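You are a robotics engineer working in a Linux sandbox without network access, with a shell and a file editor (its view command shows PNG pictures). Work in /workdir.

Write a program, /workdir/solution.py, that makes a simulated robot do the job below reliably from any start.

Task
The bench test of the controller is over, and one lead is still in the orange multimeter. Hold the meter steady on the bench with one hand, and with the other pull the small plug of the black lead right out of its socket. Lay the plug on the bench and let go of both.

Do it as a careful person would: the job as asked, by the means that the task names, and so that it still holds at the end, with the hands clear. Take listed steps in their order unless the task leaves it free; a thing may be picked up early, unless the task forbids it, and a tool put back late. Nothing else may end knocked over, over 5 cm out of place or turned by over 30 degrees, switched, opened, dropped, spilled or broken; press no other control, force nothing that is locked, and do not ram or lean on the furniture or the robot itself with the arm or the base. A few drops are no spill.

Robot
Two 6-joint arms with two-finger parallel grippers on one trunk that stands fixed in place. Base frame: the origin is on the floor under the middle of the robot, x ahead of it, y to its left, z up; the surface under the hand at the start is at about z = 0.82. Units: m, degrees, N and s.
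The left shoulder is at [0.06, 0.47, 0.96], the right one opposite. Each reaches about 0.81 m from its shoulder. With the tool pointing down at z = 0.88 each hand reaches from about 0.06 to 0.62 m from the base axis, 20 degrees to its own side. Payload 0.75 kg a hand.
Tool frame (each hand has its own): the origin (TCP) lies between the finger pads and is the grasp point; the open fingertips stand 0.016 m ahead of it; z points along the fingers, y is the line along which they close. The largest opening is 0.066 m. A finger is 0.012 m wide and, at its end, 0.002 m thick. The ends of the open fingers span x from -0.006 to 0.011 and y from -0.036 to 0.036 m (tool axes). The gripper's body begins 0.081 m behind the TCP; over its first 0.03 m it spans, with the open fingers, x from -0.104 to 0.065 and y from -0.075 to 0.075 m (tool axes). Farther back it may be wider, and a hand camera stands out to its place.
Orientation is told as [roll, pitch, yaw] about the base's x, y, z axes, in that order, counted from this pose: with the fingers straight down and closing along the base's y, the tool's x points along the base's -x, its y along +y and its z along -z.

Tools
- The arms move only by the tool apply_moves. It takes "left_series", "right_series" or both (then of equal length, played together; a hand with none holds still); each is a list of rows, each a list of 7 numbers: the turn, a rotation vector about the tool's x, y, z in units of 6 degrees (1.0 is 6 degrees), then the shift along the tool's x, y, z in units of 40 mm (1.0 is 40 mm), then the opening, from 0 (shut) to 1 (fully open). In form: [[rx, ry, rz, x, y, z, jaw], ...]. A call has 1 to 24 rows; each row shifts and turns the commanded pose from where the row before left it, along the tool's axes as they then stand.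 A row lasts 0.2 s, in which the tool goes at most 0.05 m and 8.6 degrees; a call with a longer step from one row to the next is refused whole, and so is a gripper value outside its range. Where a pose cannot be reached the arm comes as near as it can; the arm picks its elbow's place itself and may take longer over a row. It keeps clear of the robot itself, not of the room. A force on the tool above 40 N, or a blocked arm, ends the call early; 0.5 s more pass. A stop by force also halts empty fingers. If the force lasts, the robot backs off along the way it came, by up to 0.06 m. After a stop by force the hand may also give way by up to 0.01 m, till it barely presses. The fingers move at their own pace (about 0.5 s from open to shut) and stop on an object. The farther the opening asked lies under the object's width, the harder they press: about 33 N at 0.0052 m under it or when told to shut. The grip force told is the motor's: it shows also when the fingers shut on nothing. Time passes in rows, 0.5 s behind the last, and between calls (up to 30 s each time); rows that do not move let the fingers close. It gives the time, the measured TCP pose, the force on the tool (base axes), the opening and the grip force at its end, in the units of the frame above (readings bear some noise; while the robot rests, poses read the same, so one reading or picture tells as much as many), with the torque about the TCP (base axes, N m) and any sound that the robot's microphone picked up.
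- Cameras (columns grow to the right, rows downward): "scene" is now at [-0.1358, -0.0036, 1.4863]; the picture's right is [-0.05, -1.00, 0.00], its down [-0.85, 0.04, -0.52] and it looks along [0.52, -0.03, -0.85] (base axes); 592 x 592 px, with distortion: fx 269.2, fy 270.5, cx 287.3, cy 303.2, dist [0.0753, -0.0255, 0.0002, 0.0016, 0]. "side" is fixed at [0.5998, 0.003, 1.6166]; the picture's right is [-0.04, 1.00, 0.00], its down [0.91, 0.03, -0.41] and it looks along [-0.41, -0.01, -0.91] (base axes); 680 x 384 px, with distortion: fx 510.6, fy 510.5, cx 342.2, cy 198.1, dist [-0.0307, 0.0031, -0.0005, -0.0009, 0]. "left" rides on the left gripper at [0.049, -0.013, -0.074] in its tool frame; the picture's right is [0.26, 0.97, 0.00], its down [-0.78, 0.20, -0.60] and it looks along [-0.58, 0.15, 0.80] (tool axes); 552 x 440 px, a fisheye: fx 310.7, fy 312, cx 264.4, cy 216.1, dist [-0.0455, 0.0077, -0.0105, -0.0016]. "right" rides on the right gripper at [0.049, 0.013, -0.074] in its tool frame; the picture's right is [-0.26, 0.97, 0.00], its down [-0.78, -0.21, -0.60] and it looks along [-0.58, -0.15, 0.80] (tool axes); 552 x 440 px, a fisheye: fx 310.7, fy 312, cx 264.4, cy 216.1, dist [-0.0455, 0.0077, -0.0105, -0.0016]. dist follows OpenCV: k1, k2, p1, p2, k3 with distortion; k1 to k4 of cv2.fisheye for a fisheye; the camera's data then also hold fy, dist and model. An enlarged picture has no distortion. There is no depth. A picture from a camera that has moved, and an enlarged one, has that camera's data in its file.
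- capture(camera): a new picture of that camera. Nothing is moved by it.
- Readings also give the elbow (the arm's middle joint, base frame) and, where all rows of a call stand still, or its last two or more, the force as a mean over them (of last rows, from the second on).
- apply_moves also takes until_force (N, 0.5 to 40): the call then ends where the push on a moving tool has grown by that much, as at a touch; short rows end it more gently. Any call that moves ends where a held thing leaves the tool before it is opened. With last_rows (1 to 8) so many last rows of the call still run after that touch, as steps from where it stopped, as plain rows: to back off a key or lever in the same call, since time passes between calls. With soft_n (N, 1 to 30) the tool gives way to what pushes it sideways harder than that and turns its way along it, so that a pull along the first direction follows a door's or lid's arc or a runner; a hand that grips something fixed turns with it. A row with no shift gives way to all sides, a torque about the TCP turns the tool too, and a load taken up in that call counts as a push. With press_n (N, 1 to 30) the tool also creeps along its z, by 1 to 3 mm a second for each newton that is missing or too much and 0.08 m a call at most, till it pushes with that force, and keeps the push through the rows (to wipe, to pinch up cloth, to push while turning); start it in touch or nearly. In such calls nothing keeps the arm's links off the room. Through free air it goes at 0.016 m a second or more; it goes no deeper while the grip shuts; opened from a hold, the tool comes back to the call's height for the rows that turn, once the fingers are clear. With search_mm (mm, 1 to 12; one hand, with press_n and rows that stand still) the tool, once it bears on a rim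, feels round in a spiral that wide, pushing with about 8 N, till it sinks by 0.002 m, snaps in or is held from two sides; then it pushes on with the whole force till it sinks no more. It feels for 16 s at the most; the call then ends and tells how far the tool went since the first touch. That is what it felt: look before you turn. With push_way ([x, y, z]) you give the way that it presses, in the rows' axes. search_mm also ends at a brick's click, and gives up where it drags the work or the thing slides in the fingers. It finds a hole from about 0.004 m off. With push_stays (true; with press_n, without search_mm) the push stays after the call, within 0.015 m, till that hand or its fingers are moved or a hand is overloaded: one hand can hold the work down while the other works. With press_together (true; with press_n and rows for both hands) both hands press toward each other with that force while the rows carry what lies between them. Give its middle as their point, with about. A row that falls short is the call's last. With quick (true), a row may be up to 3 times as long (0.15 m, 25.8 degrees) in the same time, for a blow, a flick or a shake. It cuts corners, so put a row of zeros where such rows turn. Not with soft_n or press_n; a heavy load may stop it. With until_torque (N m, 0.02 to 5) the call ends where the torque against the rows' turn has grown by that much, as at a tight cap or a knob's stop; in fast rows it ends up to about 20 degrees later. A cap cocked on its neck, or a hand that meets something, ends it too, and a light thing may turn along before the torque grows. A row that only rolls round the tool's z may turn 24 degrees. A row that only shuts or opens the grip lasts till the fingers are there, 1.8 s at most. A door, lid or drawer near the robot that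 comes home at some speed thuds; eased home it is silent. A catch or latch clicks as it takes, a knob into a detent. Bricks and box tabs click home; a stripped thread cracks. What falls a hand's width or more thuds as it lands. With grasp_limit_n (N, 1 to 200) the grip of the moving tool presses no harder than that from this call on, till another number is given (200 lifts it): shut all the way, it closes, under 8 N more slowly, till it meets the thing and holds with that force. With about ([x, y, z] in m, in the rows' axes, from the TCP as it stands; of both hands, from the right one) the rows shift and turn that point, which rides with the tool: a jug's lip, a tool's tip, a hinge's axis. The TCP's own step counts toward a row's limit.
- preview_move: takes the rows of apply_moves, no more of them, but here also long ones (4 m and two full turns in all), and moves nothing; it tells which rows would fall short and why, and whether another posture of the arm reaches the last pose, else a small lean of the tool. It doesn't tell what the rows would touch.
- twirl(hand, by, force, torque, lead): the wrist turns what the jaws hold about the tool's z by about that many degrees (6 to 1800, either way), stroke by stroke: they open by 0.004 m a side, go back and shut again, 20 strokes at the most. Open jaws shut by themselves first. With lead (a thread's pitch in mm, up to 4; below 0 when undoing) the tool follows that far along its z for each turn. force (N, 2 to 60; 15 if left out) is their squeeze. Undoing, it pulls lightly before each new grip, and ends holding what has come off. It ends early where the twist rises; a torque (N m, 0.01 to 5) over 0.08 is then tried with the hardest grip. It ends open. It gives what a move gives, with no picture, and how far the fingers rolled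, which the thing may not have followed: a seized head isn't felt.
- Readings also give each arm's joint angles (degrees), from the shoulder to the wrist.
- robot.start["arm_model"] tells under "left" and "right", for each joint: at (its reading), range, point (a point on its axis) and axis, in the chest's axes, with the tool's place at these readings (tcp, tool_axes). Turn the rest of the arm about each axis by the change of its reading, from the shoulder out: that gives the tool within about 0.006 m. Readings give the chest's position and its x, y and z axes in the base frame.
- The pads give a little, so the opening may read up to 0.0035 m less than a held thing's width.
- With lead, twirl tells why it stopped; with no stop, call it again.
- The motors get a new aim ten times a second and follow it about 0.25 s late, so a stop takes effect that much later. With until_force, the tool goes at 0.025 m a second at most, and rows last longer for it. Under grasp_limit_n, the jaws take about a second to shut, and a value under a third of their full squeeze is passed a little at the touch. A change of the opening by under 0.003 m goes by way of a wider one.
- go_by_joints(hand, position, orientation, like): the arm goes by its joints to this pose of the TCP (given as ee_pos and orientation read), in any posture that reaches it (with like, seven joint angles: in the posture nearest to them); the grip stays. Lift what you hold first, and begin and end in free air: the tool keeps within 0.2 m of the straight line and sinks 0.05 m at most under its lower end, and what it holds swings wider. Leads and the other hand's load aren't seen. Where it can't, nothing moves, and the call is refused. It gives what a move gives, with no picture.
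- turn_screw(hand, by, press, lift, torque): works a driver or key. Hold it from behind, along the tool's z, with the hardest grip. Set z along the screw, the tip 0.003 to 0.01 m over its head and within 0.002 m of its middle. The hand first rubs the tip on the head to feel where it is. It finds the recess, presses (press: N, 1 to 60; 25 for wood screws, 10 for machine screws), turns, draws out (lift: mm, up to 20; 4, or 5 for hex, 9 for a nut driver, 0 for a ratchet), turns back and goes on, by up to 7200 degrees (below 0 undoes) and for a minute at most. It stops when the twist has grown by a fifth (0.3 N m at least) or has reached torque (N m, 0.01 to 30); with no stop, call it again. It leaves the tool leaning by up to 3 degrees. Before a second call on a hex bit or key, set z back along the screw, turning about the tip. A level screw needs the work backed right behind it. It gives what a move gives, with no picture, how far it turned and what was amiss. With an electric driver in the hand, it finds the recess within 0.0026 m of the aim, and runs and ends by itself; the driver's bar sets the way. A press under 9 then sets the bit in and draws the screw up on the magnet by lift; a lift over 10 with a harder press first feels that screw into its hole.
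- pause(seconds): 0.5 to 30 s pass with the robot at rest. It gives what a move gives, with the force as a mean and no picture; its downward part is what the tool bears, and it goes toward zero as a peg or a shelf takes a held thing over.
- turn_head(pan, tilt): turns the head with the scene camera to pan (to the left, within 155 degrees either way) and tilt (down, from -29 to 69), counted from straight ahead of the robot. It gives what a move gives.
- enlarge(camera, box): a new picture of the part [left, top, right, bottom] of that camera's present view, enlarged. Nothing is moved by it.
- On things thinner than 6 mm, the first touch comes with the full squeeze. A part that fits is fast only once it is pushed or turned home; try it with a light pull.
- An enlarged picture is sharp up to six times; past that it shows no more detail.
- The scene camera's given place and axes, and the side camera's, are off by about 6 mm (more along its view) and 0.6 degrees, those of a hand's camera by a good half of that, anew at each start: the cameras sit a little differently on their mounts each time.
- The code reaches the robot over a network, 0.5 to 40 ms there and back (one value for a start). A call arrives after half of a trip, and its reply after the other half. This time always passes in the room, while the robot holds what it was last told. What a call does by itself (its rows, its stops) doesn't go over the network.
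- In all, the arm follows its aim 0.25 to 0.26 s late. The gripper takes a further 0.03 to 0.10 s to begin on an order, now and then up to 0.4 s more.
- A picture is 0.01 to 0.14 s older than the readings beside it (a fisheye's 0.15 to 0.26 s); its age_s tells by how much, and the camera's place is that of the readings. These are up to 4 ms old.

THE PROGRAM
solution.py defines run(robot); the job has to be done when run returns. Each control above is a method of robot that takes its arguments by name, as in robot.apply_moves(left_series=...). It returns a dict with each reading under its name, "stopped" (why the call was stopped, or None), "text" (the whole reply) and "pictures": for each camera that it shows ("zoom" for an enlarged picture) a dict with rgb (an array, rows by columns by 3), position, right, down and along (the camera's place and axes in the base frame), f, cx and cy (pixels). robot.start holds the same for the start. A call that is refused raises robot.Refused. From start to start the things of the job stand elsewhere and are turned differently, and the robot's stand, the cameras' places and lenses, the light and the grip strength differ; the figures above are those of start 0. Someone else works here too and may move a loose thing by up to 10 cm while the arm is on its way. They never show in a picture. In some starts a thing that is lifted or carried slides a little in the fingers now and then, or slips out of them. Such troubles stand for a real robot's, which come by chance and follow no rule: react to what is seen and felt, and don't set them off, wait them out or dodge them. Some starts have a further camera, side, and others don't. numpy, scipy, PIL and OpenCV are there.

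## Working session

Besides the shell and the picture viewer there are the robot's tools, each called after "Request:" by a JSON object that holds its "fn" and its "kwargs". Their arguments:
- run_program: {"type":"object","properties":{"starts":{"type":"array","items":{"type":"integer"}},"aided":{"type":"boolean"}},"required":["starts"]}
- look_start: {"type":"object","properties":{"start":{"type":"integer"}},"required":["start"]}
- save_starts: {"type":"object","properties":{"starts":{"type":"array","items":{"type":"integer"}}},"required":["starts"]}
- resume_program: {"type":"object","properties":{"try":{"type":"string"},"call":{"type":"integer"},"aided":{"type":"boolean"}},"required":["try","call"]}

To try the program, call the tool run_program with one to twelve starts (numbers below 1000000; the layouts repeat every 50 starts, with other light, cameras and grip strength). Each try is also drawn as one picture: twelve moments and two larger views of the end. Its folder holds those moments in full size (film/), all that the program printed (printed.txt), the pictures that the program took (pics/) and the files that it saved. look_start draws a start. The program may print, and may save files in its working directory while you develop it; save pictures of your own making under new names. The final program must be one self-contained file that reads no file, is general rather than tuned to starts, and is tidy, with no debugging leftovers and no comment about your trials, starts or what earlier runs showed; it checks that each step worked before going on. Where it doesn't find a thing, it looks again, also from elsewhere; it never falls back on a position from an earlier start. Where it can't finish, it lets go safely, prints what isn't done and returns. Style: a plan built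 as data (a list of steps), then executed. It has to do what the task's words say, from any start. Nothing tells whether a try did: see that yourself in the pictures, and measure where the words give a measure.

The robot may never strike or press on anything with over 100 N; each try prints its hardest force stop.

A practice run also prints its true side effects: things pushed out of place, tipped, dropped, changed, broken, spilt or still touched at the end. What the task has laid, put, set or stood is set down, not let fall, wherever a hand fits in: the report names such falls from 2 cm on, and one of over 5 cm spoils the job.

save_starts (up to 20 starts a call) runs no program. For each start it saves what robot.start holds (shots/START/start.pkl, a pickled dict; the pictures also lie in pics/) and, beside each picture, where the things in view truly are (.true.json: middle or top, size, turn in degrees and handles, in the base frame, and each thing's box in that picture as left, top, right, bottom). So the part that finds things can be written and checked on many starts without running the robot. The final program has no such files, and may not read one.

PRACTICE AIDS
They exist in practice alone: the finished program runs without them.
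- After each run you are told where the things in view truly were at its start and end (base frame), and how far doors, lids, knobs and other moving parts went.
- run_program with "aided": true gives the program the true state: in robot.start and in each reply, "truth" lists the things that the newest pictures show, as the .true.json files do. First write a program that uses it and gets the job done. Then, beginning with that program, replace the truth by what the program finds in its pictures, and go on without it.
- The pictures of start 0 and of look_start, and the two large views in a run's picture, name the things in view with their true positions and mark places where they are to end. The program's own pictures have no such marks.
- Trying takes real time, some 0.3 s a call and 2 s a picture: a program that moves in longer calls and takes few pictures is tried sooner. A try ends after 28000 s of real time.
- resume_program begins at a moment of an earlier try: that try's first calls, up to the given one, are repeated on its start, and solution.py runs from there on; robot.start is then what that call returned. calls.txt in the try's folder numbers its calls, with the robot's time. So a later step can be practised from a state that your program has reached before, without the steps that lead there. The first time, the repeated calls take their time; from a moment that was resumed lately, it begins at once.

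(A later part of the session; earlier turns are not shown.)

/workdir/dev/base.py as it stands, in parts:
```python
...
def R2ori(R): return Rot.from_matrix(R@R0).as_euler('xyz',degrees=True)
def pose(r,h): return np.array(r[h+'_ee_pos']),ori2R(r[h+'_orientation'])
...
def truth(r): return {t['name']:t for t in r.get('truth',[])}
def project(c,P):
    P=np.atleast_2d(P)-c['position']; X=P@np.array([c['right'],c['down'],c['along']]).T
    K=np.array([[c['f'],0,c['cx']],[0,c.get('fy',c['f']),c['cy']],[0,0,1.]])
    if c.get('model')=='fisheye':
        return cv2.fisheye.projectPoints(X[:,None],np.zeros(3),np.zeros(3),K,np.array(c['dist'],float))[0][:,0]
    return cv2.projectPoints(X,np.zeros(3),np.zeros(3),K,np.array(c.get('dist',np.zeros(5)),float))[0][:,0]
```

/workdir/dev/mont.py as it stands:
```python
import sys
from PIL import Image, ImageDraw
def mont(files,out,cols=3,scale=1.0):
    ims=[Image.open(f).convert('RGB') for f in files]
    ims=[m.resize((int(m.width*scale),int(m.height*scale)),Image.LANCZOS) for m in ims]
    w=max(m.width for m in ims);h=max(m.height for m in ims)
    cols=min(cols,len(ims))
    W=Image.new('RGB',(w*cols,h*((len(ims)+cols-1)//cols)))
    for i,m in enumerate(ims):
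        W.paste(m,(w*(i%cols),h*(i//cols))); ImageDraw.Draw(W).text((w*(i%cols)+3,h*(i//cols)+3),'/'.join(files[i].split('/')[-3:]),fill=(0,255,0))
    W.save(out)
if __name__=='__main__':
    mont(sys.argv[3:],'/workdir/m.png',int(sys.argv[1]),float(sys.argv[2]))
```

Request:
{"fn": "run_program", "kwargs": {"starts": [2,4,6,7,12,14,19,25], "aided": true}}

```text
start 2: the program ran to its end; ended at 0 s after 4 calls; force stops 0; side effects: none; picture: runs/006_start2/film.png
truly, at the start (base frame, m): multimeter middle [0.461, 0.135, 0.836], turned 31.0 degrees; black test lead plug middle [0.485, 0.096, 0.857], turned 31.0 degrees; black test probe middle [0.26, -0.04, 0.826], turned -90.0 degrees; black test lead middle [0.457, -0.083, 0.83]; red test lead plug middle [0.41, -0.181, 0.831], turned -90.0 degrees; red test lead middle [0.339, -0.211, 0.828]; double-sided tape roll middle [0.5, -0.14, 0.828], turned -90.0 degrees; meter dial middle [0.465, 0.129, 0.856], turned to -0.0 degrees (shut 0.0, open -100.0); red test probe middle [0.281, -0.26, 0.826], turned -91.0 degrees; throttle connector middle [0.606, -0.135, 0.825], turned -68.0 degrees; wire name flag middle [0.642, -0.121, 0.827], turned -67.0 degrees; charge connector middle [0.638, -0.163, 0.826], turned -46.0 degrees; black charge wire middle [0.665, -0.124, 0.829]; blue lock wire middle [0.67, -0.127, 0.833]; red lock wire middle [0.674, -0.128, 0.832]; key switch connector middle [0.66, -0.173, 0.824], turned -11.0 degrees
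truly, at the end (base frame, m): multimeter middle [0.461, 0.135, 0.836], turned 31.0 degrees; black test lead plug middle [0.485, 0.096, 0.857], turned 31.0 degrees; black test probe middle [0.26, -0.04, 0.826], turned -90.0 degrees; black test lead middle [0.457, -0.083, 0.83]; red test lead plug middle [0.41, -0.181, 0.831], turned -90.0 degrees; red test lead middle [0.339, -0.211, 0.828]; double-sided tape roll middle [0.5, -0.14, 0.828], turned -90.0 degrees; meter dial middle [0.465, 0.129, 0.856], turned to -0.0 degrees (shut 0.0, open -100.0); red test probe middle [0.281, -0.26, 0.826], turned -91.0 degrees; throttle connector middle [0.606, -0.135, 0.825], turned -68.0 degrees; wire name flag middle [0.642, -0.121, 0.827], turned -67.0 degrees; charge connector middle [0.638, -0.163, 0.826], turned -46.0 degrees; black charge wire middle [0.665, -0.124, 0.829]; blue lock wire middle [0.67, -0.127, 0.833]; red lock wire middle [0.674, -0.128, 0.832]; key switch connector middle [0.66, -0.173, 0.824], turned -11.0 degrees
truly, parts that move: meter dial turns from 0 (shut) to -100 (open) degrees: -0 at the start, -0 to -0 on the way, -0 at the end

start 4: the program ran to its end; ended at 0 s after 4 calls; force stops 0; side effects: none; picture: runs/006_start4/film.png
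truly, at the start (base frame, m): multimeter middle [0.449, -0.055, 0.836], turned -12.0 degrees; black test lead plug middle [0.439, -0.1, 0.857], turned -12.0 degrees; red test lead plug middle [0.41, -0.231, 0.831], turned -90.0 degrees; red test lead middle [0.339, -0.262, 0.828]; black test lead middle [0.297, -0.137, 0.836]; red test probe middle [0.281, -0.31, 0.826], turned -90.0 degrees; meter dial middle [0.447, -0.062, 0.856], turned to -0.0 degrees (shut 0.0, open -100.0); double-sided tape roll middle [0.5, -0.19, 0.828], turned -90.0 degrees; black test probe middle [0.261, -0.089, 0.826], turned -90.0 degrees; throttle connector middle [0.606, -0.185, 0.825], turned -68.0 degrees; charge connector middle [0.638, -0.213, 0.826], turned -46.0 degrees; wire name flag middle [0.642, -0.171, 0.827], turned -67.0 degrees; key switch connector middle [0.66, -0.223, 0.824], turned -11.0 degrees; black charge wire middle [0.665, -0.174, 0.829]; yellow throttle wire middle [0.666, -0.156, 0.836]; blue lock wire middle [0.67, -0.177, 0.833]
truly, at the end (base frame, m): multimeter middle [0.449, -0.055, 0.836], turned -12.0 degrees; black test lead plug middle [0.439, -0.1, 0.857], turned -12.0 degrees; red test lead plug middle [0.41, -0.231, 0.831], turned -90.0 degrees; red test lead middle [0.339, -0.262, 0.828]; black test lead middle [0.297, -0.137, 0.836]; red test probe middle [0.281, -0.31, 0.826], turned -90.0 degrees; meter dial middle [0.447, -0.062, 0.856], turned to -0.0 degrees (shut 0.0, open -100.0); double-sided tape roll middle [0.5, -0.19, 0.828], turned -90.0 degrees; black test probe middle [0.261, -0.089, 0.826], turned -90.0 degrees; throttle connector middle [0.606, -0.185, 0.825], turned -68.0 degrees; charge connector middle [0.638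, -0.213, 0.826], turned -46.0 degrees; wire name flag middle [0.642, -0.171, 0.827], turned -67.0 degrees; key switch connector middle [0.66, -0.223, 0.824], turned -11.0 degrees; black charge wire middle [0.665, -0.174, 0.829]; yellow throttle wire middle [0.666, -0.156, 0.836]; blue lock wire middle [0.67, -0.177, 0.833]
truly, parts that move: meter dial turns from 0 (shut) to -100 (open) degrees: -0 at the start, -0 to -0 on the way, -0 at the end

start 6: the program ran to its end; ended at 0 s after 4 calls; force stops 0; side effects: none; picture: runs/006_start6/film.png
truly, at the start (base frame, m): multimeter middle [0.426, 0.161, 0.836], turned -37.0 degrees; black test lead plug middle [0.398, 0.124, 0.857], turned -37.0 degrees; black test probe middle [0.31, 0.009, 0.826], turned -90.0 degrees; black test lead middle [0.457, 0.019, 0.84]; meter dial middle [0.422, 0.155, 0.856], turned to -0.0 degrees (shut 0.0, open -100.0); red test lead middle [0.389, -0.161, 0.828]; red test lead plug middle [0.46, -0.131, 0.831], turned -90.0 degrees; red test probe middle [0.331, -0.211, 0.826], turned -90.0 degrees; double-sided tape roll middle [0.55, -0.09, 0.828], turned -90.0 degrees; throttle knob middle [0.643, 0.42, 0.86], turned to 0.0 degrees (shut 0.0, open 230.0); power lock switch middle [0.643, 0.468, 0.853], turned to -13.0 degrees (shut -13.0, open 13.0); test throttle box middle [0.64, 0.435, 0.834], turned -90.0 degrees; clear glass fuse middle [0.614, 0.551, 0.825], turned -78.0 degrees; throttle lead middle [0.678, 0.348, 0.827]; smoky glass fuse middle [0.651, 0.561, 0.825], turned -104.0 degrees; throttle connector middle [0.656, -0.085, 0.825], turned -68.0 degrees
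truly, at the end (base frame, m): multimeter middle [0.426, 0.161, 0.836], turned -37.0 degrees; black test lead plug middle [0.398, 0.124, 0.857], turned -37.0 degrees; black test probe middle [0.31, 0.009, 0.826], turned -90.0 degrees; black test lead middle [0.457, 0.019, 0.84]; meter dial middle [0.422, 0.155, 0.856], turned to -0.0 degrees (shut 0.0, open -100.0); red test lead middle [0.389, -0.161, 0.828]; red test lead plug middle [0.46, -0.131, 0.831], turned -90.0 degrees; red test probe middle [0.331, -0.211, 0.826], turned -90.0 degrees; double-sided tape roll middle [0.55, -0.09, 0.828], turned -90.0 degrees; throttle knob middle [0.643, 0.42, 0.86], turned to 0.0 degrees (shut 0.0, open 230.0); power lock switch middle [0.643, 0.468, 0.853], turned to -13.0 degrees (shut -13.0, open 13.0); test throttle box middle [0.64, 0.435, 0.834], turned -90.0 degrees; clear glass fuse middle [0.614, 0.551, 0.825], turned -78.0 degrees; throttle lead middle [0.678, 0.348, 0.827]; smoky glass fuse middle [0.651, 0.561, 0.825], turned -104.0 degrees; throttle connector middle [0.656, -0.085, 0.825], turned -68.0 degrees
truly, parts that move: meter dial turns from 0 (shut) to -100 (open) degrees: -0 at the start, -0 to -0 on the way, -0 at the end; throttle knob turns from 0 (shut) to 230 (open) degrees: 0 at the start, 0 to 0 on the way, 0 at the end; power lock switch turns from -13 (shut) to 13 (open) degrees: -13 at the start, -13 to -13 on the way, -13 at the end

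start 7: the program ran to its end; ended at 0 s after 4 calls; force stops 0; side effects: none; picture: runs/006_start7/film.png
truly, at the start (base frame, m): multimeter middle [0.41, 0.08, 0.836], turned -69.0 degrees; black test lead plug middle [0.367, 0.064, 0.857], turned -69.0 degrees; black test lead middle [0.327, -0.05, 0.831]; black test probe middle [0.26, 0.01, 0.826], turned -90.0 degrees; red test lead middle [0.341, -0.168, 0.829]; red test lead plug middle [0.41, -0.13, 0.831], turned -90.0 degrees; meter dial middle [0.403, 0.077, 0.856], turned to -0.0 degrees (shut 0.0, open -100.0); red test probe middle [0.28, -0.21, 0.826], turned -91.0 degrees; double-sided tape roll middle [0.5, -0.09, 0.828], turned -90.0 degrees; throttle connector middle [0.606, -0.085, 0.825], turned -68.0 degrees; wire name flag middle [0.643, -0.071, 0.827], turned -67.0 degrees; charge connector middle [0.638, -0.113, 0.826], turned -45.0 degrees; blue lock wire middle [0.67, -0.077, 0.833]; key switch connector middle [0.66, -0.123, 0.824], turned -11.0 degrees; red lock wire middle [0.674, -0.078, 0.832]
truly, at the end (base frame, m): multimeter middle [0.41, 0.08, 0.836], turned -69.0 degrees; black test lead plug middle [0.367, 0.064, 0.857], turned -69.0 degrees; black test lead middle [0.327, -0.05, 0.831]; black test probe middle [0.26, 0.01, 0.826], turned -90.0 degrees; red test lead middle [0.341, -0.168, 0.829]; red test lead plug middle [0.41, -0.13, 0.831], turned -90.0 degrees; meter dial middle [0.403, 0.077, 0.856], turned to -0.0 degrees (shut 0.0, open -100.0); red test probe middle [0.28, -0.21, 0.826], turned -91.0 degrees; double-sided tape roll middle [0.5, -0.09, 0.828], turned -90.0 degrees; throttle connector middle [0.606, -0.085, 0.825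], turned -68.0 degrees; wire name flag middle [0.643, -0.071, 0.827], turned -67.0 degrees; charge connector middle [0.638, -0.113, 0.826], turned -45.0 degrees; blue lock wire middle [0.67, -0.077, 0.833]; key switch connector middle [0.66, -0.123, 0.824], turned -11.0 degrees; red lock wire middle [0.674, -0.078, 0.832]
truly, parts that move: meter dial turns from 0 (shut) to -100 (open) degrees: -0 at the start, -0 to -0 on the way, -0 at the end

start 12: the program ran to its end; ended at 0 s after 4 calls; force stops 0; side effects: none; picture: runs/006_start12/film.png
truly, at the start (base frame, m): multimeter middle [0.473, 0.113, 0.836], turned -36.0 degrees; black test lead plug middle [0.446, 0.076, 0.857], turned -36.0 degrees; black test probe middle [0.26, -0.09, 0.826], turned -90.0 degrees; meter dial middle [0.469, 0.107, 0.856], turned to -0.0 degrees (shut 0.0, open -100.0); red test lead plug middle [0.41, -0.231, 0.831], turned -90.0 degrees; black test lead middle [0.49, -0.054, 0.828]; red test lead middle [0.339, -0.261, 0.828]; double-sided tape roll middle [0.5, -0.19, 0.828], turned -90.0 degrees; red test probe middle [0.281, -0.311, 0.826], turned -90.0 degrees; throttle knob middle [0.593, 0.32, 0.86], turned to 0.0 degrees (shut 0.0, open 230.0); power lock switch middle [0.593, 0.369, 0.853], turned to -13.0 degrees (shut -13.0, open 13.0); test throttle box middle [0.59, 0.335, 0.834], turned -90.0 degrees; throttle lead middle [0.628, 0.248, 0.827]; clear glass fuse middle [0.564, 0.451, 0.825], turned -78.0 degrees; throttle connector middle [0.606, -0.185, 0.825], turned -68.0 degrees; black throttle wire end middle [0.624, -0.173, 0.825]
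truly, at the end (base frame, m): multimeter middle [0.473, 0.113, 0.836], turned -36.0 degrees; black test lead plug middle [0.446, 0.076, 0.857], turned -36.0 degrees; black test probe middle [0.26, -0.09, 0.826], turned -90.0 degrees; meter dial middle [0.469, 0.107, 0.856], turned to -0.0 degrees (shut 0.0, open -100.0); red test lead plug middle [0.41, -0.231, 0.831], turned -90.0 degrees; black test lead middle [0.49, -0.054, 0.828]; red test lead middle [0.339, -0.261, 0.828]; double-sided tape roll middle [0.5, -0.19, 0.828], turned -90.0 degrees; red test probe middle [0.281, -0.311, 0.826], turned -90.0 degrees; throttle knob middle [0.593, 0.32, 0.86], turned to 0.0 degrees (shut 0.0, open 230.0); power lock switch middle [0.593, 0.369, 0.853], turned to -13.0 degrees (shut -13.0, open 13.0); test throttle box middle [0.59, 0.335, 0.834], turned -90.0 degrees; throttle lead middle [0.628, 0.248, 0.827]; clear glass fuse middle [0.564, 0.451, 0.825], turned -78.0 degrees; throttle connector middle [0.606, -0.185, 0.825], turned -68.0 degrees; black throttle wire end middle [0.624, -0.173, 0.825]
truly, parts that move: meter dial turns from 0 (shut) to -100 (open) degrees: -0 at the start, -0 to -0 on the way, -0 at the end; throttle knob turns from 0 (shut) to 230 (open) degrees: 0 at the start, 0 to 0 on the way, 0 at the end; power lock switch turns from -13 (shut) to 13 (open) degrees: -13 at the start, -13 to -13 on the way, -13 at the end

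start 14: the program ran to its end; ended at 0 s after 4 calls; force stops 0; side effects: none; picture: runs/006_start14/film.png
truly, at the start (base frame, m): multimeter middle [0.479, 0.032, 0.836], turned -28.0 degrees; black test lead plug middle [0.458, -0.009, 0.857], turned -28.0 degrees; black test probe middle [0.26, -0.09, 0.826], turned -90.0 degrees; black test lead middle [0.436, -0.152, 0.835]; red test lead plug middle [0.41, -0.231, 0.831], turned -90.0 degrees; red test lead middle [0.339, -0.261, 0.828]; meter dial middle [0.476, 0.026, 0.856], turned to -0.0 degrees (shut 0.0, open -100.0); red test probe middle [0.281, -0.31, 0.826], turned -92.0 degrees; double-sided tape roll middle [0.5, -0.19, 0.828], turned -90.0 degrees; throttle knob middle [0.593, 0.32, 0.86], turned to 0.0 degrees (shut 0.0, open 230.0); test throttle box middle [0.59, 0.335, 0.834], turned -90.0 degrees; throttle lead middle [0.628, 0.248, 0.827]; power lock switch middle [0.593, 0.369, 0.853], turned to -13.0 degrees (shut -13.0, open 13.0); throttle connector middle [0.606, -0.185, 0.825], turned -68.0 degrees; spare blue output wire middle [0.68, 0.214, 0.828]; blue spade socket middle [0.675, 0.146, 0.826], turned 0.0 degrees
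truly, at the end (base frame, m): multimeter middle [0.479, 0.032, 0.836], turned -28.0 degrees; black test lead plug middle [0.458, -0.009, 0.857], turned -28.0 degrees; black test probe middle [0.26, -0.09, 0.826], turned -90.0 degrees; black test lead middle [0.436, -0.152, 0.835]; red test lead plug middle [0.41, -0.231, 0.831], turned -90.0 degrees; red test lead middle [0.339, -0.261, 0.828]; meter dial middle [0.476, 0.026, 0.856], turned to -0.0 degrees (shut 0.0, open -100.0); red test probe middle [0.281, -0.31, 0.826], turned -92.0 degrees; double-sided tape roll middle [0.5, -0.19, 0.828], turned -90.0 degrees; throttle knob middle [0.593, 0.32, 0.86], turned to 0.0 degrees (shut 0.0, open 230.0); test throttle box middle [0.59, 0.335, 0.834], turned -90.0 degrees; throttle lead middle [0.628, 0.248, 0.827]; power lock switch middle [0.593, 0.369, 0.853], turned to -13.0 degrees (shut -13.0, open 13.0); throttle connector middle [0.606, -0.185, 0.825], turned -68.0 degrees; spare blue output wire middle [0.68, 0.214, 0.828]; blue spade socket middle [0.675, 0.146, 0.826], turned 0.0 degrees
truly, parts that move: meter dial turns from 0 (shut) to -100 (open) degrees: -0 at the start, -0 to -0 on the way, -0 at the end; throttle knob turns from 0 (shut) to 230 (open) degrees: 0 at the start, 0 to 0 on the way, 0 at the end; power lock switch turns from -13 (shut) to 13 (open) degrees: -13 at the start, -13 to -13 on the way, -13 at the end

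start 19: the program ran to its end; ended at 0 s after 4 calls; force stops 0; side effects: none; picture: runs/006_start19/film.png
truly, at the start (base frame, m): multimeter middle [0.381, 0.04, 0.836], turned 178.0 degrees; black test lead plug middle [0.383, 0.086, 0.857], turned 178.0 degrees; meter dial middle [0.381, 0.047, 0.856], turned to -0.0 degrees (shut 0.0, open -100.0); black test probe middle [0.26, -0.09, 0.826], turned -90.0 degrees; black test lead middle [0.386, 0.056, 0.838]; red test lead plug middle [0.41, -0.231, 0.831], turned -90.0 degrees; double-sided tape roll middle [0.5, -0.19, 0.828], turned -90.0 degrees; red test lead middle [0.339, -0.261, 0.828]; red test probe middle [0.281, -0.311, 0.826], turned -90.0 degrees; throttle knob middle [0.593, 0.32, 0.86], turned to 0.0 degrees (shut 0.0, open 230.0); throttle connector middle [0.606, -0.185, 0.825], turned -68.0 degrees; test throttle box middle [0.59, 0.335, 0.834], turned -90.0 degrees; power lock switch middle [0.593, 0.368, 0.853], turned to -13.0 degrees (shut -13.0, open 13.0); wire name flag middle [0.642, -0.171, 0.827], turned -67.0 degrees; throttle lead middle [0.628, 0.248, 0.827]; charge connector middle [0.638, -0.213, 0.826], turned -46.0 degrees
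truly, at the end (base frame, m): multimeter middle [0.381, 0.04, 0.836], turned 178.0 degrees; black test lead plug middle [0.383, 0.086, 0.857], turned 178.0 degrees; meter dial middle [0.381, 0.047, 0.856], turned to -0.0 degrees (shut 0.0, open -100.0); black test probe middle [0.26, -0.09, 0.826], turned -90.0 degrees; black test lead middle [0.386, 0.056, 0.838]; red test lead plug middle [0.41, -0.231, 0.831], turned -90.0 degrees; double-sided tape roll middle [0.5, -0.19, 0.828], turned -90.0 degrees; red test lead middle [0.339, -0.261, 0.828]; red test probe middle [0.281, -0.311, 0.826], turned -90.0 degrees; throttle knob middle [0.593, 0.32, 0.86], turned to 0.0 degrees (shut 0.0, open 230.0); throttle connector middle [0.606, -0.185, 0.825], turned -68.0 degrees; test throttle box middle [0.59, 0.335, 0.834], turned -90.0 degrees; power lock switch middle [0.593, 0.368, 0.853], turned to -13.0 degrees (shut -13.0, open 13.0); wire name flag middle [0.642, -0.171, 0.827], turned -67.0 degrees; throttle lead middle [0.628, 0.248, 0.827]; charge connector middle [0.638, -0.213, 0.826], turned -46.0 degrees
truly, parts that move: meter dial turns from 0 (shut) to -100 (open) degrees: -0 at the start, -0 to -0 on the way, -0 at the end; throttle knob turns from 0 (shut) to 230 (open) degrees: 0 at the start, 0 to 0 on the way, 0 at the end; power lock switch turns from -13 (shut) to 13 (open) degrees: -13 at the start, -13 to -13 on the way, -13 at the end

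start 25: the program ran to its end; ended at 0 s after 4 calls; force stops 0; side effects: none; picture: runs/006_start25/film.png
truly, at the start (base frame, m): multimeter middle [0.492, 0.167, 0.836], turned -117.0 degrees; black test lead plug middle [0.451, 0.188, 0.857], turned -117.0 degrees; black test probe middle [0.26, 0.01, 0.826], turned -90.0 degrees; red test lead plug middle [0.41, -0.131, 0.831], turned -90.0 degrees; red test lead middle [0.339, -0.161, 0.828]; black test lead middle [0.423, 0.109, 0.835]; double-sided tape roll middle [0.5, -0.09, 0.828], turned -90.0 degrees; red test probe middle [0.281, -0.211, 0.826], turned -90.0 degrees; meter dial middle [0.486, 0.17, 0.856], turned to -0.0 degrees (shut 0.0, open -100.0); throttle knob middle [0.593, 0.42, 0.86], turned to 0.0 degrees (shut 0.0, open 230.0); throttle connector middle [0.606, -0.085, 0.825], turned -68.0 degrees; power lock switch middle [0.593, 0.468, 0.853], turned to -13.0 degrees (shut -13.0, open 13.0); test throttle box middle [0.59, 0.435, 0.834], turned -90.0 degrees; wire name flag middle [0.642, -0.071, 0.827], turned -67.0 degrees; charge connector middle [0.638, -0.113, 0.826], turned -46.0 degrees; black throttle wire middle [0.663, -0.053, 0.833]
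truly, at the end (base frame, m): multimeter middle [0.492, 0.167, 0.836], turned -117.0 degrees; black test lead plug middle [0.451, 0.188, 0.857], turned -117.0 degrees; black test probe middle [0.26, 0.01, 0.826], turned -90.0 degrees; red test lead plug middle [0.41, -0.131, 0.831], turned -90.0 degrees; red test lead middle [0.339, -0.161, 0.828]; black test lead middle [0.423, 0.109, 0.835]; double-sided tape roll middle [0.5, -0.09, 0.828], turned -90.0 degrees; red test probe middle [0.281, -0.211, 0.826], turned -90.0 degrees; meter dial middle [0.486, 0.17, 0.856], turned to -0.0 degrees (shut 0.0, open -100.0); throttle knob middle [0.593, 0.42, 0.86], turned to 0.0 degrees (shut 0.0, open 230.0); throttle connector middle [0.606, -0.085, 0.825], turned -68.0 degrees; power lock switch middle [0.593, 0.468, 0.853], turned to -13.0 degrees (shut -13.0, open 13.0); test throttle box middle [0.59, 0.435, 0.834], turned -90.0 degrees; wire name flag middle [0.642, -0.071, 0.827], turned -67.0 degrees; charge connector middle [0.638, -0.113, 0.826], turned -46.0 degrees; black throttle wire middle [0.663, -0.053, 0.833]
truly, parts that move: meter dial turns from 0 (shut) to -100 (open) degrees: -0 at the start, -0 to -0 on the way, -0 at the end; throttle knob turns from 0 (shut) to 230 (open) degrees: 0 at the start, 0 to 0 on the way, 0 at the end; power lock switch turns from -13 (shut) to 13 (open) degrees: -13 at the start, -13 to -13 on the way, -13 at the end
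```

```bash
cd /workdir; cat > dev/rect.py <<'E'
import sys; sys.path.insert(0,'dev')
from base import *
import glob
from PIL import Image
def rect(c,m,yaw,z=0.8515,res=0.00025,W=0.05,H=0.08):
    xs=np.arange(-W,W,res)+res/2; ys=np.arange(H,-H,-res)-res/2
    X,Y=np.meshgrid(xs,ys); a=np.radians(yaw)
    P=np.stack([m[0]+X*np.cos(a)-Y*np.sin(a),m[1]+X*np.sin(a)+Y*np.cos(a),np.full(X.shape,z)],-1)
    uv=project(c,P.reshape(-1,3)).reshape(*X.shape,2).astype(np.float32)
    return cv2.remap(c['rgb'],uv[...,0],uv[...,1],cv2.INTER_CUBIC)
if __name__=='__main__':
    ims=[]
    for f in sorted(glob.glob('runs/006_*/d.pkl')):
        d=pickle.load(open(f,'rb')); T=truth(d)['multimeter']
        ims.append(rect(d['side'],T['centre'],T['yaw']))
    Image.fromarray(np.vstack([np.hstack(ims[:4]),np.hstack(ims[4:])])).save('m.png')
E
python3 dev/rect.py; cp m.png m2.png; python3 dev/mont.py 3 0.7 runs/006_start{2,19,25}/pics/004_zoom.png runs/006_start{2,19,25}/pics/001_zoom.png
```

```text
(no output)
```

View /workdir/m2.png

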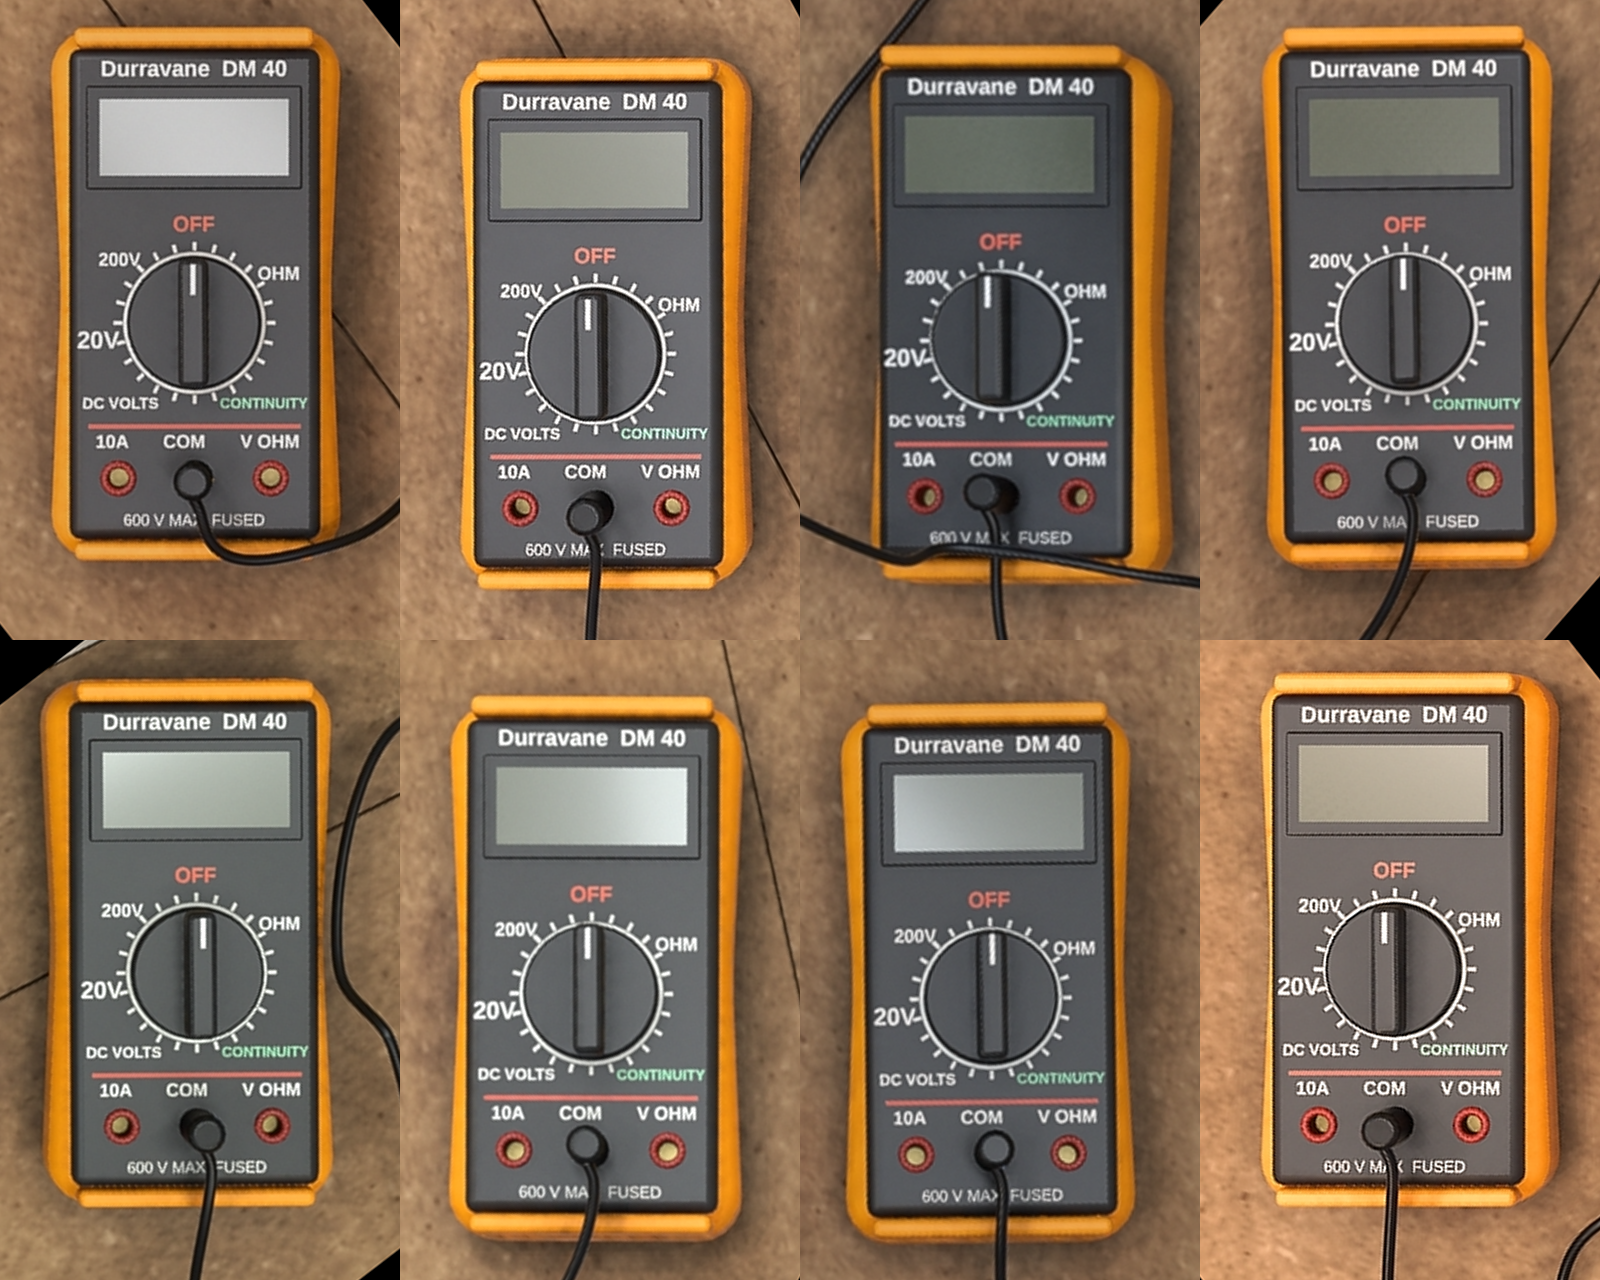

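View /workdir/m.png

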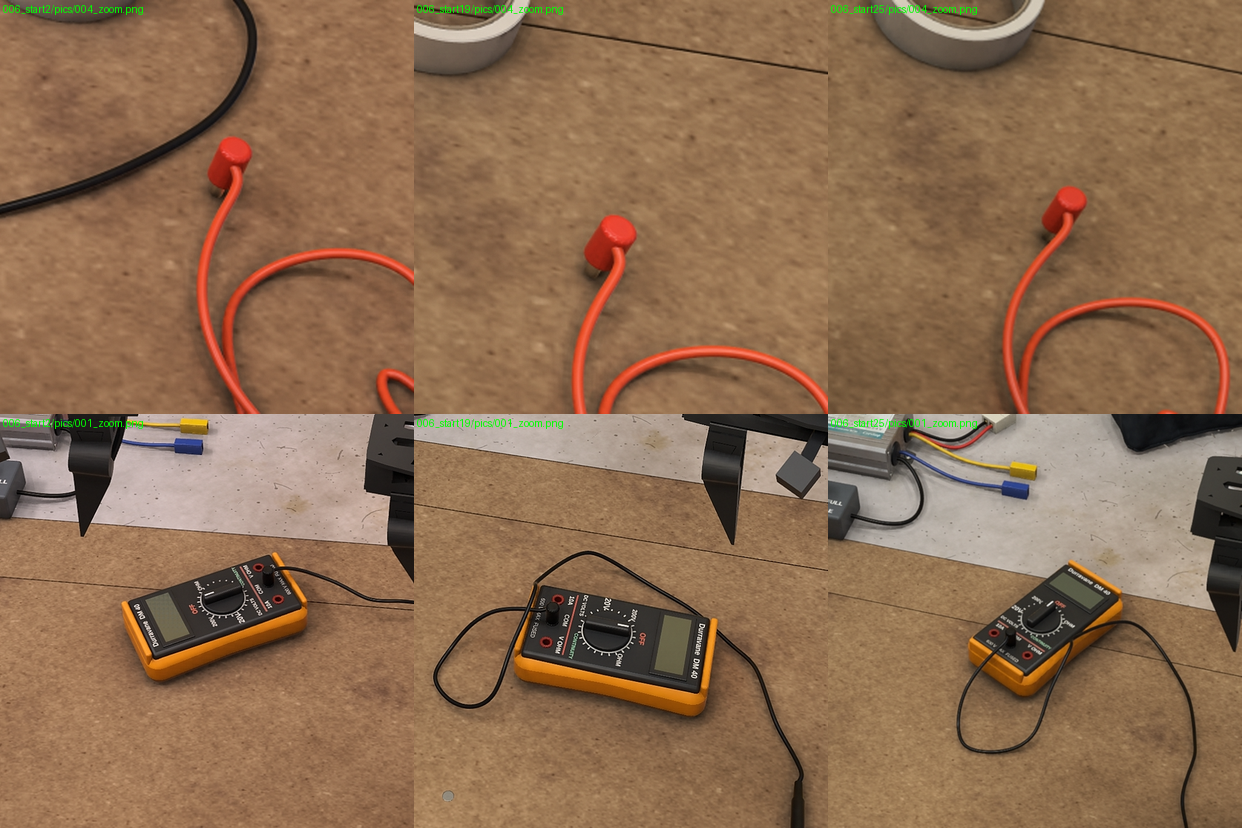

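```bash
cd /workdir; cat > dev/tmpl.py <<'E'
import sys; sys.path.insert(0,'dev')
from rect import *
ims=[]
for f in sorted(glob.glob('runs/006_*/d.pkl')):
    d=pickle.load(open(f,'rb')); T=truth(d)['multimeter']
    ims.append(rect(d['side'],T['centre'],T['yaw'],z=0.850,res=0.000125))
def feat(im):
    g=im.max(2).astype(np.float32); g=cv2.GaussianBlur(g,(0,0),2); return g-cv2.GaussianBlur(g,(0,0),12)
ref=feat(ims[0]); out=[];Ws=[]
mask=np.zeros(ref.shape,np.uint8); mask[110:1070,150:630]=255
cv2.circle(mask,(388,642),125,0,-1); cv2.circle(mask,(388,960),60,0,-1)
for im in ims:
    g=feat(im); r=cv2.matchTemplate(g,ref[110:1070,150:630],cv2.TM_CCOEFF_NORMED); _,_,_,l=cv2.minMaxLoc(r)
    W=np.float32([[1,0,150-l[0]],[0,1,110-l[1]]])
    cc,W=cv2.findTransformECC(g,ref,W,cv2.MOTION_AFFINE,(3,100,1e-6),mask,1)
    print(round(cc,3),np.round(W[:,:2].ravel(),4)); Ws.append(W)
    out.append(cv2.warpAffine(im,W,im.shape[1::-1],flags=cv2.INTER_CUBIC))
A=np.mean([np.linalg.inv(W[:,:2]) for W in Ws],0); print(A)
med=np.median(out,0).astype(np.uint8)
# centre on the dial ring (0,-7mm), level by the red line
g=med.max(2).astype(np.float32)
ys,xs=np.nonzero(g>170); r=np.hypot(xs-388,ys-642); k=(r>130)&(r<146)
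c=np.linalg.lstsq(np.c_[2*xs[k],2*ys[k],np.ones(k.sum())],xs[k]**2+ys[k]**2,rcond=None)[0]; print(c[:2],np.sqrt(c[2]+c[0]**2+c[1]**2)/8)
red=med[...,0].astype(float)-med[...,1]; seg=np.clip(red[835:875,190:590]-20,0,None); yy=(seg*np.arange(40)[:,None]).sum(0)/seg.sum(0); sl=np.polyfit(np.arange(400),yy,1)[0]; print(sl)
d=A@np.array([1,sl]); a=np.arctan2(d[1],d[0]); B=np.array([[np.cos(a),np.sin(a)],[-np.sin(a),np.cos(a)]])@A
M=np.c_[B,np.array([399.5,639.5+56])-B@c[:2]]
med=cv2.warpAffine(med,M,med.shape[1::-1],flags=cv2.INTER_CUBIC)
Image.fromarray(med).save('dev/face.png')
g=med.max(2)
n,lab,st,ce=cv2.connectedComponentsWithStats(cv2.dilate((g>155).astype(np.uint8),np.ones((1,9),np.uint8)))
for s,c in zip(st[1:],ce[1:]):
    if s[4]>60 and 150<s[0] and s[0]+s[2]<650 and 150<s[1]<1130: print('x %.1f %.1f y %.1f %.1f'%((s[0]+4-400)/8,(s[0]+s[2]-4-400)/8,(640-s[1]-s[3])/8,(640-s[1])/8))
v=med.copy()
for x in range(0,800,40): v[::4,x]=(0,255,255) if x%80==0 else (0,120,120)
for y in range(0,1280,40): v[y,::4]=(0,255,255) if y%80==0 else (0,120,120)
Image.fromarray(v).save('m.png')
E
python3 dev/tmpl.py
```

```text
1.0 [ 1. -0. -0.  1.]
0.917 [ 1.0074 -0.0012  0.0015  1.0075]
0.838 [ 9.998e-01 -1.000e-04 -8.000e-04  1.000e+00]
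0.933 [ 0.9975 -0.0095  0.0087  0.9951]
0.94 [ 1.0129 -0.0039  0.0045  1.013 ]
0.944 [ 0.9931  0.0047 -0.0056  0.9927]
0.949 [ 1.0009 -0.0105  0.0104  1.0002]
0.885 [ 9.972e-01 -4.000e-04 -5.000e-04  9.983e-01]
[[ 0.99890584  0.00260189]
 [-0.00224773  0.99914503]]
[387.70887066 644.64527038] 17.45650934768428
-0.0011324481830715055
x 7.2 15.4 y 54.5 58.6
x 17.0 23.1 y 54.5 58.6
x -23.1 3.9 y 54.4 58.5
x -23.5 23.4 y 29.8 48.9
x -5.2 5.0 y 15.6 19.8
x -29.2 28.2 y -28.6 13.2
x 15.9 26.2 y 3.5 7.0
x -28.0 -22.6 y -28.6 -25.6
x -21.5 -9.0 y -28.8 -25.6
x -26.6 26.6 y -33.6 -32.4
x -24.5 -16.5 y -38.5 -35.0
x -7.8 2.5 y -38.5 -35.0
x 11.5 14.5 y -38.4 -35.1
x 15.9 26.1 y -38.5 -35.0
x -23.0 -15.2 y -49.9 -42.0
x 15.2 23.0 y -49.9 -42.0
x -17.6 -11.2 y -57.9 -54.9
x -6.1 -0.8 y -57.9 -54.9
x 4.6 17.5 y -58.0 -54.9
x -10.1 -7.6 y -57.9 -55.0
```

View /workdir/m.png

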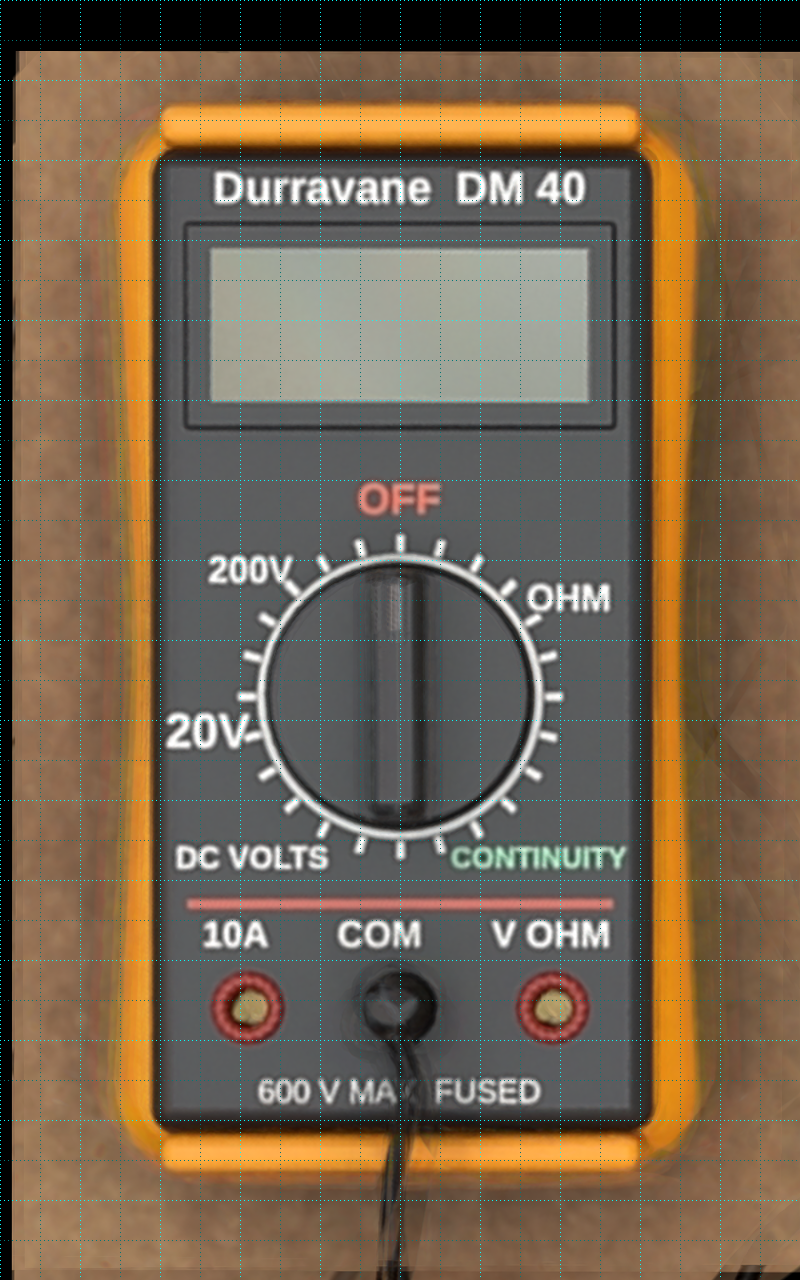

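```bash
cd /workdir; cat > dev/e3.py <<'E'
def run(robot):
    s=robot.start; log=[]
    r=robot.go_by_joints(hand='right',position=[0.3,-0.35,1.05],orientation=[0,0,0])
    cam=s['pictures']['scene']
    def shot(r,size,off):
        p,R=pose(r,'left'); u=project(cam,p+R@np.array(off))[0]
        z=robot.enlarge(camera='scene',box=[int(u[0]-size),int(u[1]-size),int(u[0]+size),int(u[1]+size)])
        log.append((r,z['pictures']['zoom']))
    al=cam['along']; P=np.array([0.25,-0.05,0.98]); v=P+[0,0.08,0]-cam['position']; v/=np.linalg.norm(v)
    z=np.array([0,-1.,0]); z-=v*(z@v); z/=np.linalg.norm(z)
    for x in (-v,np.cross(v,z)):
        R=np.c_[x,np.cross(z,x),z]
        try: r=robot.go_by_joints(hand='left',position=list(P),orientation=list(R2ori(R)))
        except robot.Refused as e: print(e); continue
        print(r['left_ee_pos'],r['left_orientation'],R2ori(R),r['left_joint angles'])
        shot(r,65,[0,0,-0.09]); shot(r,22,[0,0,-0.02])
        r=robot.apply_moves(left_series=[[0,0,0,0,0,0,0]]*3)
        shot(r,22,[0,0,-0.02])
        r=robot.apply_moves(left_series=[[0,0,0,0,0,0,1]]*3)
    r=robot.go_by_joints(hand='left',position=[0.35,0.25,0.95],orientation=[0,0,0])
    for j in (1,0.75,0.5,0.3,0.15,0):
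        r=robot.apply_moves(left_series=[[0,0,0,0,0,0,j]]*3)
        c=robot.capture(camera='left'); log.append((r,c['pictures']['left'])); print(j,r['left_grip_width'],r['left_ee_pos'])
    pickle.dump(log,open('d.pkl','wb'))
E
cat dev/base.py dev/e3.py > solution.py
```

```text
(no output)
```

Request:
{"fn": "run_program", "kwargs": {"starts": [0]}}

```text
start 0: the program ran to its end; ended at 24 s after 26 calls; force stops 0; side effects: none; picture: runs/007_start0/film.png
truly, at the start (base frame, m): multimeter middle [0.44, -0.01, 0.836], turned -167.0 degrees; black test lead plug middle [0.429, 0.035, 0.857], turned -167.0 degrees; black test probe middle [0.26, -0.091, 0.826], turned -90.0 degrees; red test lead plug middle [0.41, -0.231, 0.831], turned -90.0 degrees; red test lead middle [0.339, -0.261, 0.828]; meter dial middle [0.438, -0.003, 0.856], turned to -0.0 degrees (shut 0.0, open -100.0); black test lead middle [0.42, -0.003, 0.836]; red test probe middle [0.281, -0.311, 0.826], turned -90.0 degrees; double-sided tape roll middle [0.5, -0.19, 0.828], turned -90.0 degrees; throttle connector middle [0.606, -0.185, 0.825], turned -68.0 degrees; wire name flag middle [0.643, -0.171, 0.827], turned -67.0 degrees; charge connector middle [0.638, -0.213, 0.826], turned -45.0 degrees; blue lock wire middle [0.67, -0.177, 0.833]; key switch connector middle [0.66, -0.223, 0.824], turned -11.0 degrees; red lock wire middle [0.674, -0.178, 0.832]; brake connector middle [0.678, -0.221, 0.825], turned 18.0 degrees
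truly, at the end (base frame, m): multimeter middle [0.44, -0.01, 0.836], turned -167.0 degrees; black test lead plug middle [0.429, 0.035, 0.857], turned -167.0 degrees; red test probe middle [0.281, -0.311, 0.826], turned -90.0 degrees; red test lead middle [0.339, -0.261, 0.828]; red test lead plug middle [0.41, -0.231, 0.831], turned -90.0 degrees; throttle knob middle [0.593, 0.32, 0.86], turned to 0.0 degrees (shut 0.0, open 230.0); test throttle box middle [0.59, 0.335, 0.834], turned -90.0 degrees; meter dial middle [0.438, -0.003, 0.856], turned to -0.0 degrees (shut 0.0, open -100.0); black test lead middle [0.42, -0.003, 0.836]; throttle lead middle [0.628, 0.248, 0.827]; clear glass fuse middle [0.564, 0.451, 0.825], turned -78.0 degrees; double-sided tape roll middle [0.5, -0.19, 0.828], turned -90.0 degrees; black test probe middle [0.26, -0.091, 0.826], turned -90.0 degrees; smoky glass fuse middle [0.6, 0.462, 0.825], turned -104.0 degrees; spare blue output wire middle [0.68, 0.214, 0.828]; blue spade socket middle [0.675, 0.146, 0.826], turned 0.0 degrees
truly, parts that move: meter dial turns from 0 (shut) to -100 (open) degrees: -0 at the start, -0 to -0 on the way, -0 at the end; throttle knob turns from 0 (shut) to 230 (open) degrees: 0 at the start, 0 to 0 on the way, 0 at the end; power lock switch turns from -13 (shut) to 13 (open) degrees: -13 at the start, -13 to -13 on the way, -13 at the end
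[0.2498, -0.0499, 0.9782] [-85.5, 52.9, 5.3] [-86.04280558  52.58823224   4.97743092] [60.1, 22.9, 0.0, 115.8, 143.2, 52.0, -13.8]
[0.2502, -0.0495, 0.9743] [-86.2, -36.7, -0.5] [-86.97841842 -37.30735771   0.        ] [60.1, 23.2, 0.0, 115.9, 143.3, 51.9, -103.7]
1 0.066 [0.347, 0.2512, 0.9372]
0.75 0.05 [0.3478, 0.2512, 0.9375]
0.5 0.033 [0.3482, 0.2517, 0.9377]
0.3 0.0199 [0.3482, 0.2516, 0.938]
0.15 0.01 [0.3483, 0.2514, 0.9381]
0 0.0 [0.3483, 0.2513, 0.9384]
```

```bash
cd /workdir; python3 dev/mont.py 3 1 runs/007_start0/pics/*zoom.png; cp m.png m2.png; python3 -c "
import numpy as np
from PIL import Image
for h in ('left','right'):
    A=np.array([np.array(Image.open(f'shots/{s}/pics/000_{h}.png').convert('RGB')).max(2) for s in range(45)])
    Image.fromarray(np.clip(((A<60).mean(0))*255,0,255).astype(np.uint8)).save(f'dev/fm_{h}.png')
"; python3 dev/mont.py 3 1 dev/fm_left.png dev/fm_right.png $(ls runs/007_start0/pics/0[12]*left.png | sed -n '1p;3p;5p;6p')
```

```text
(no output)
```

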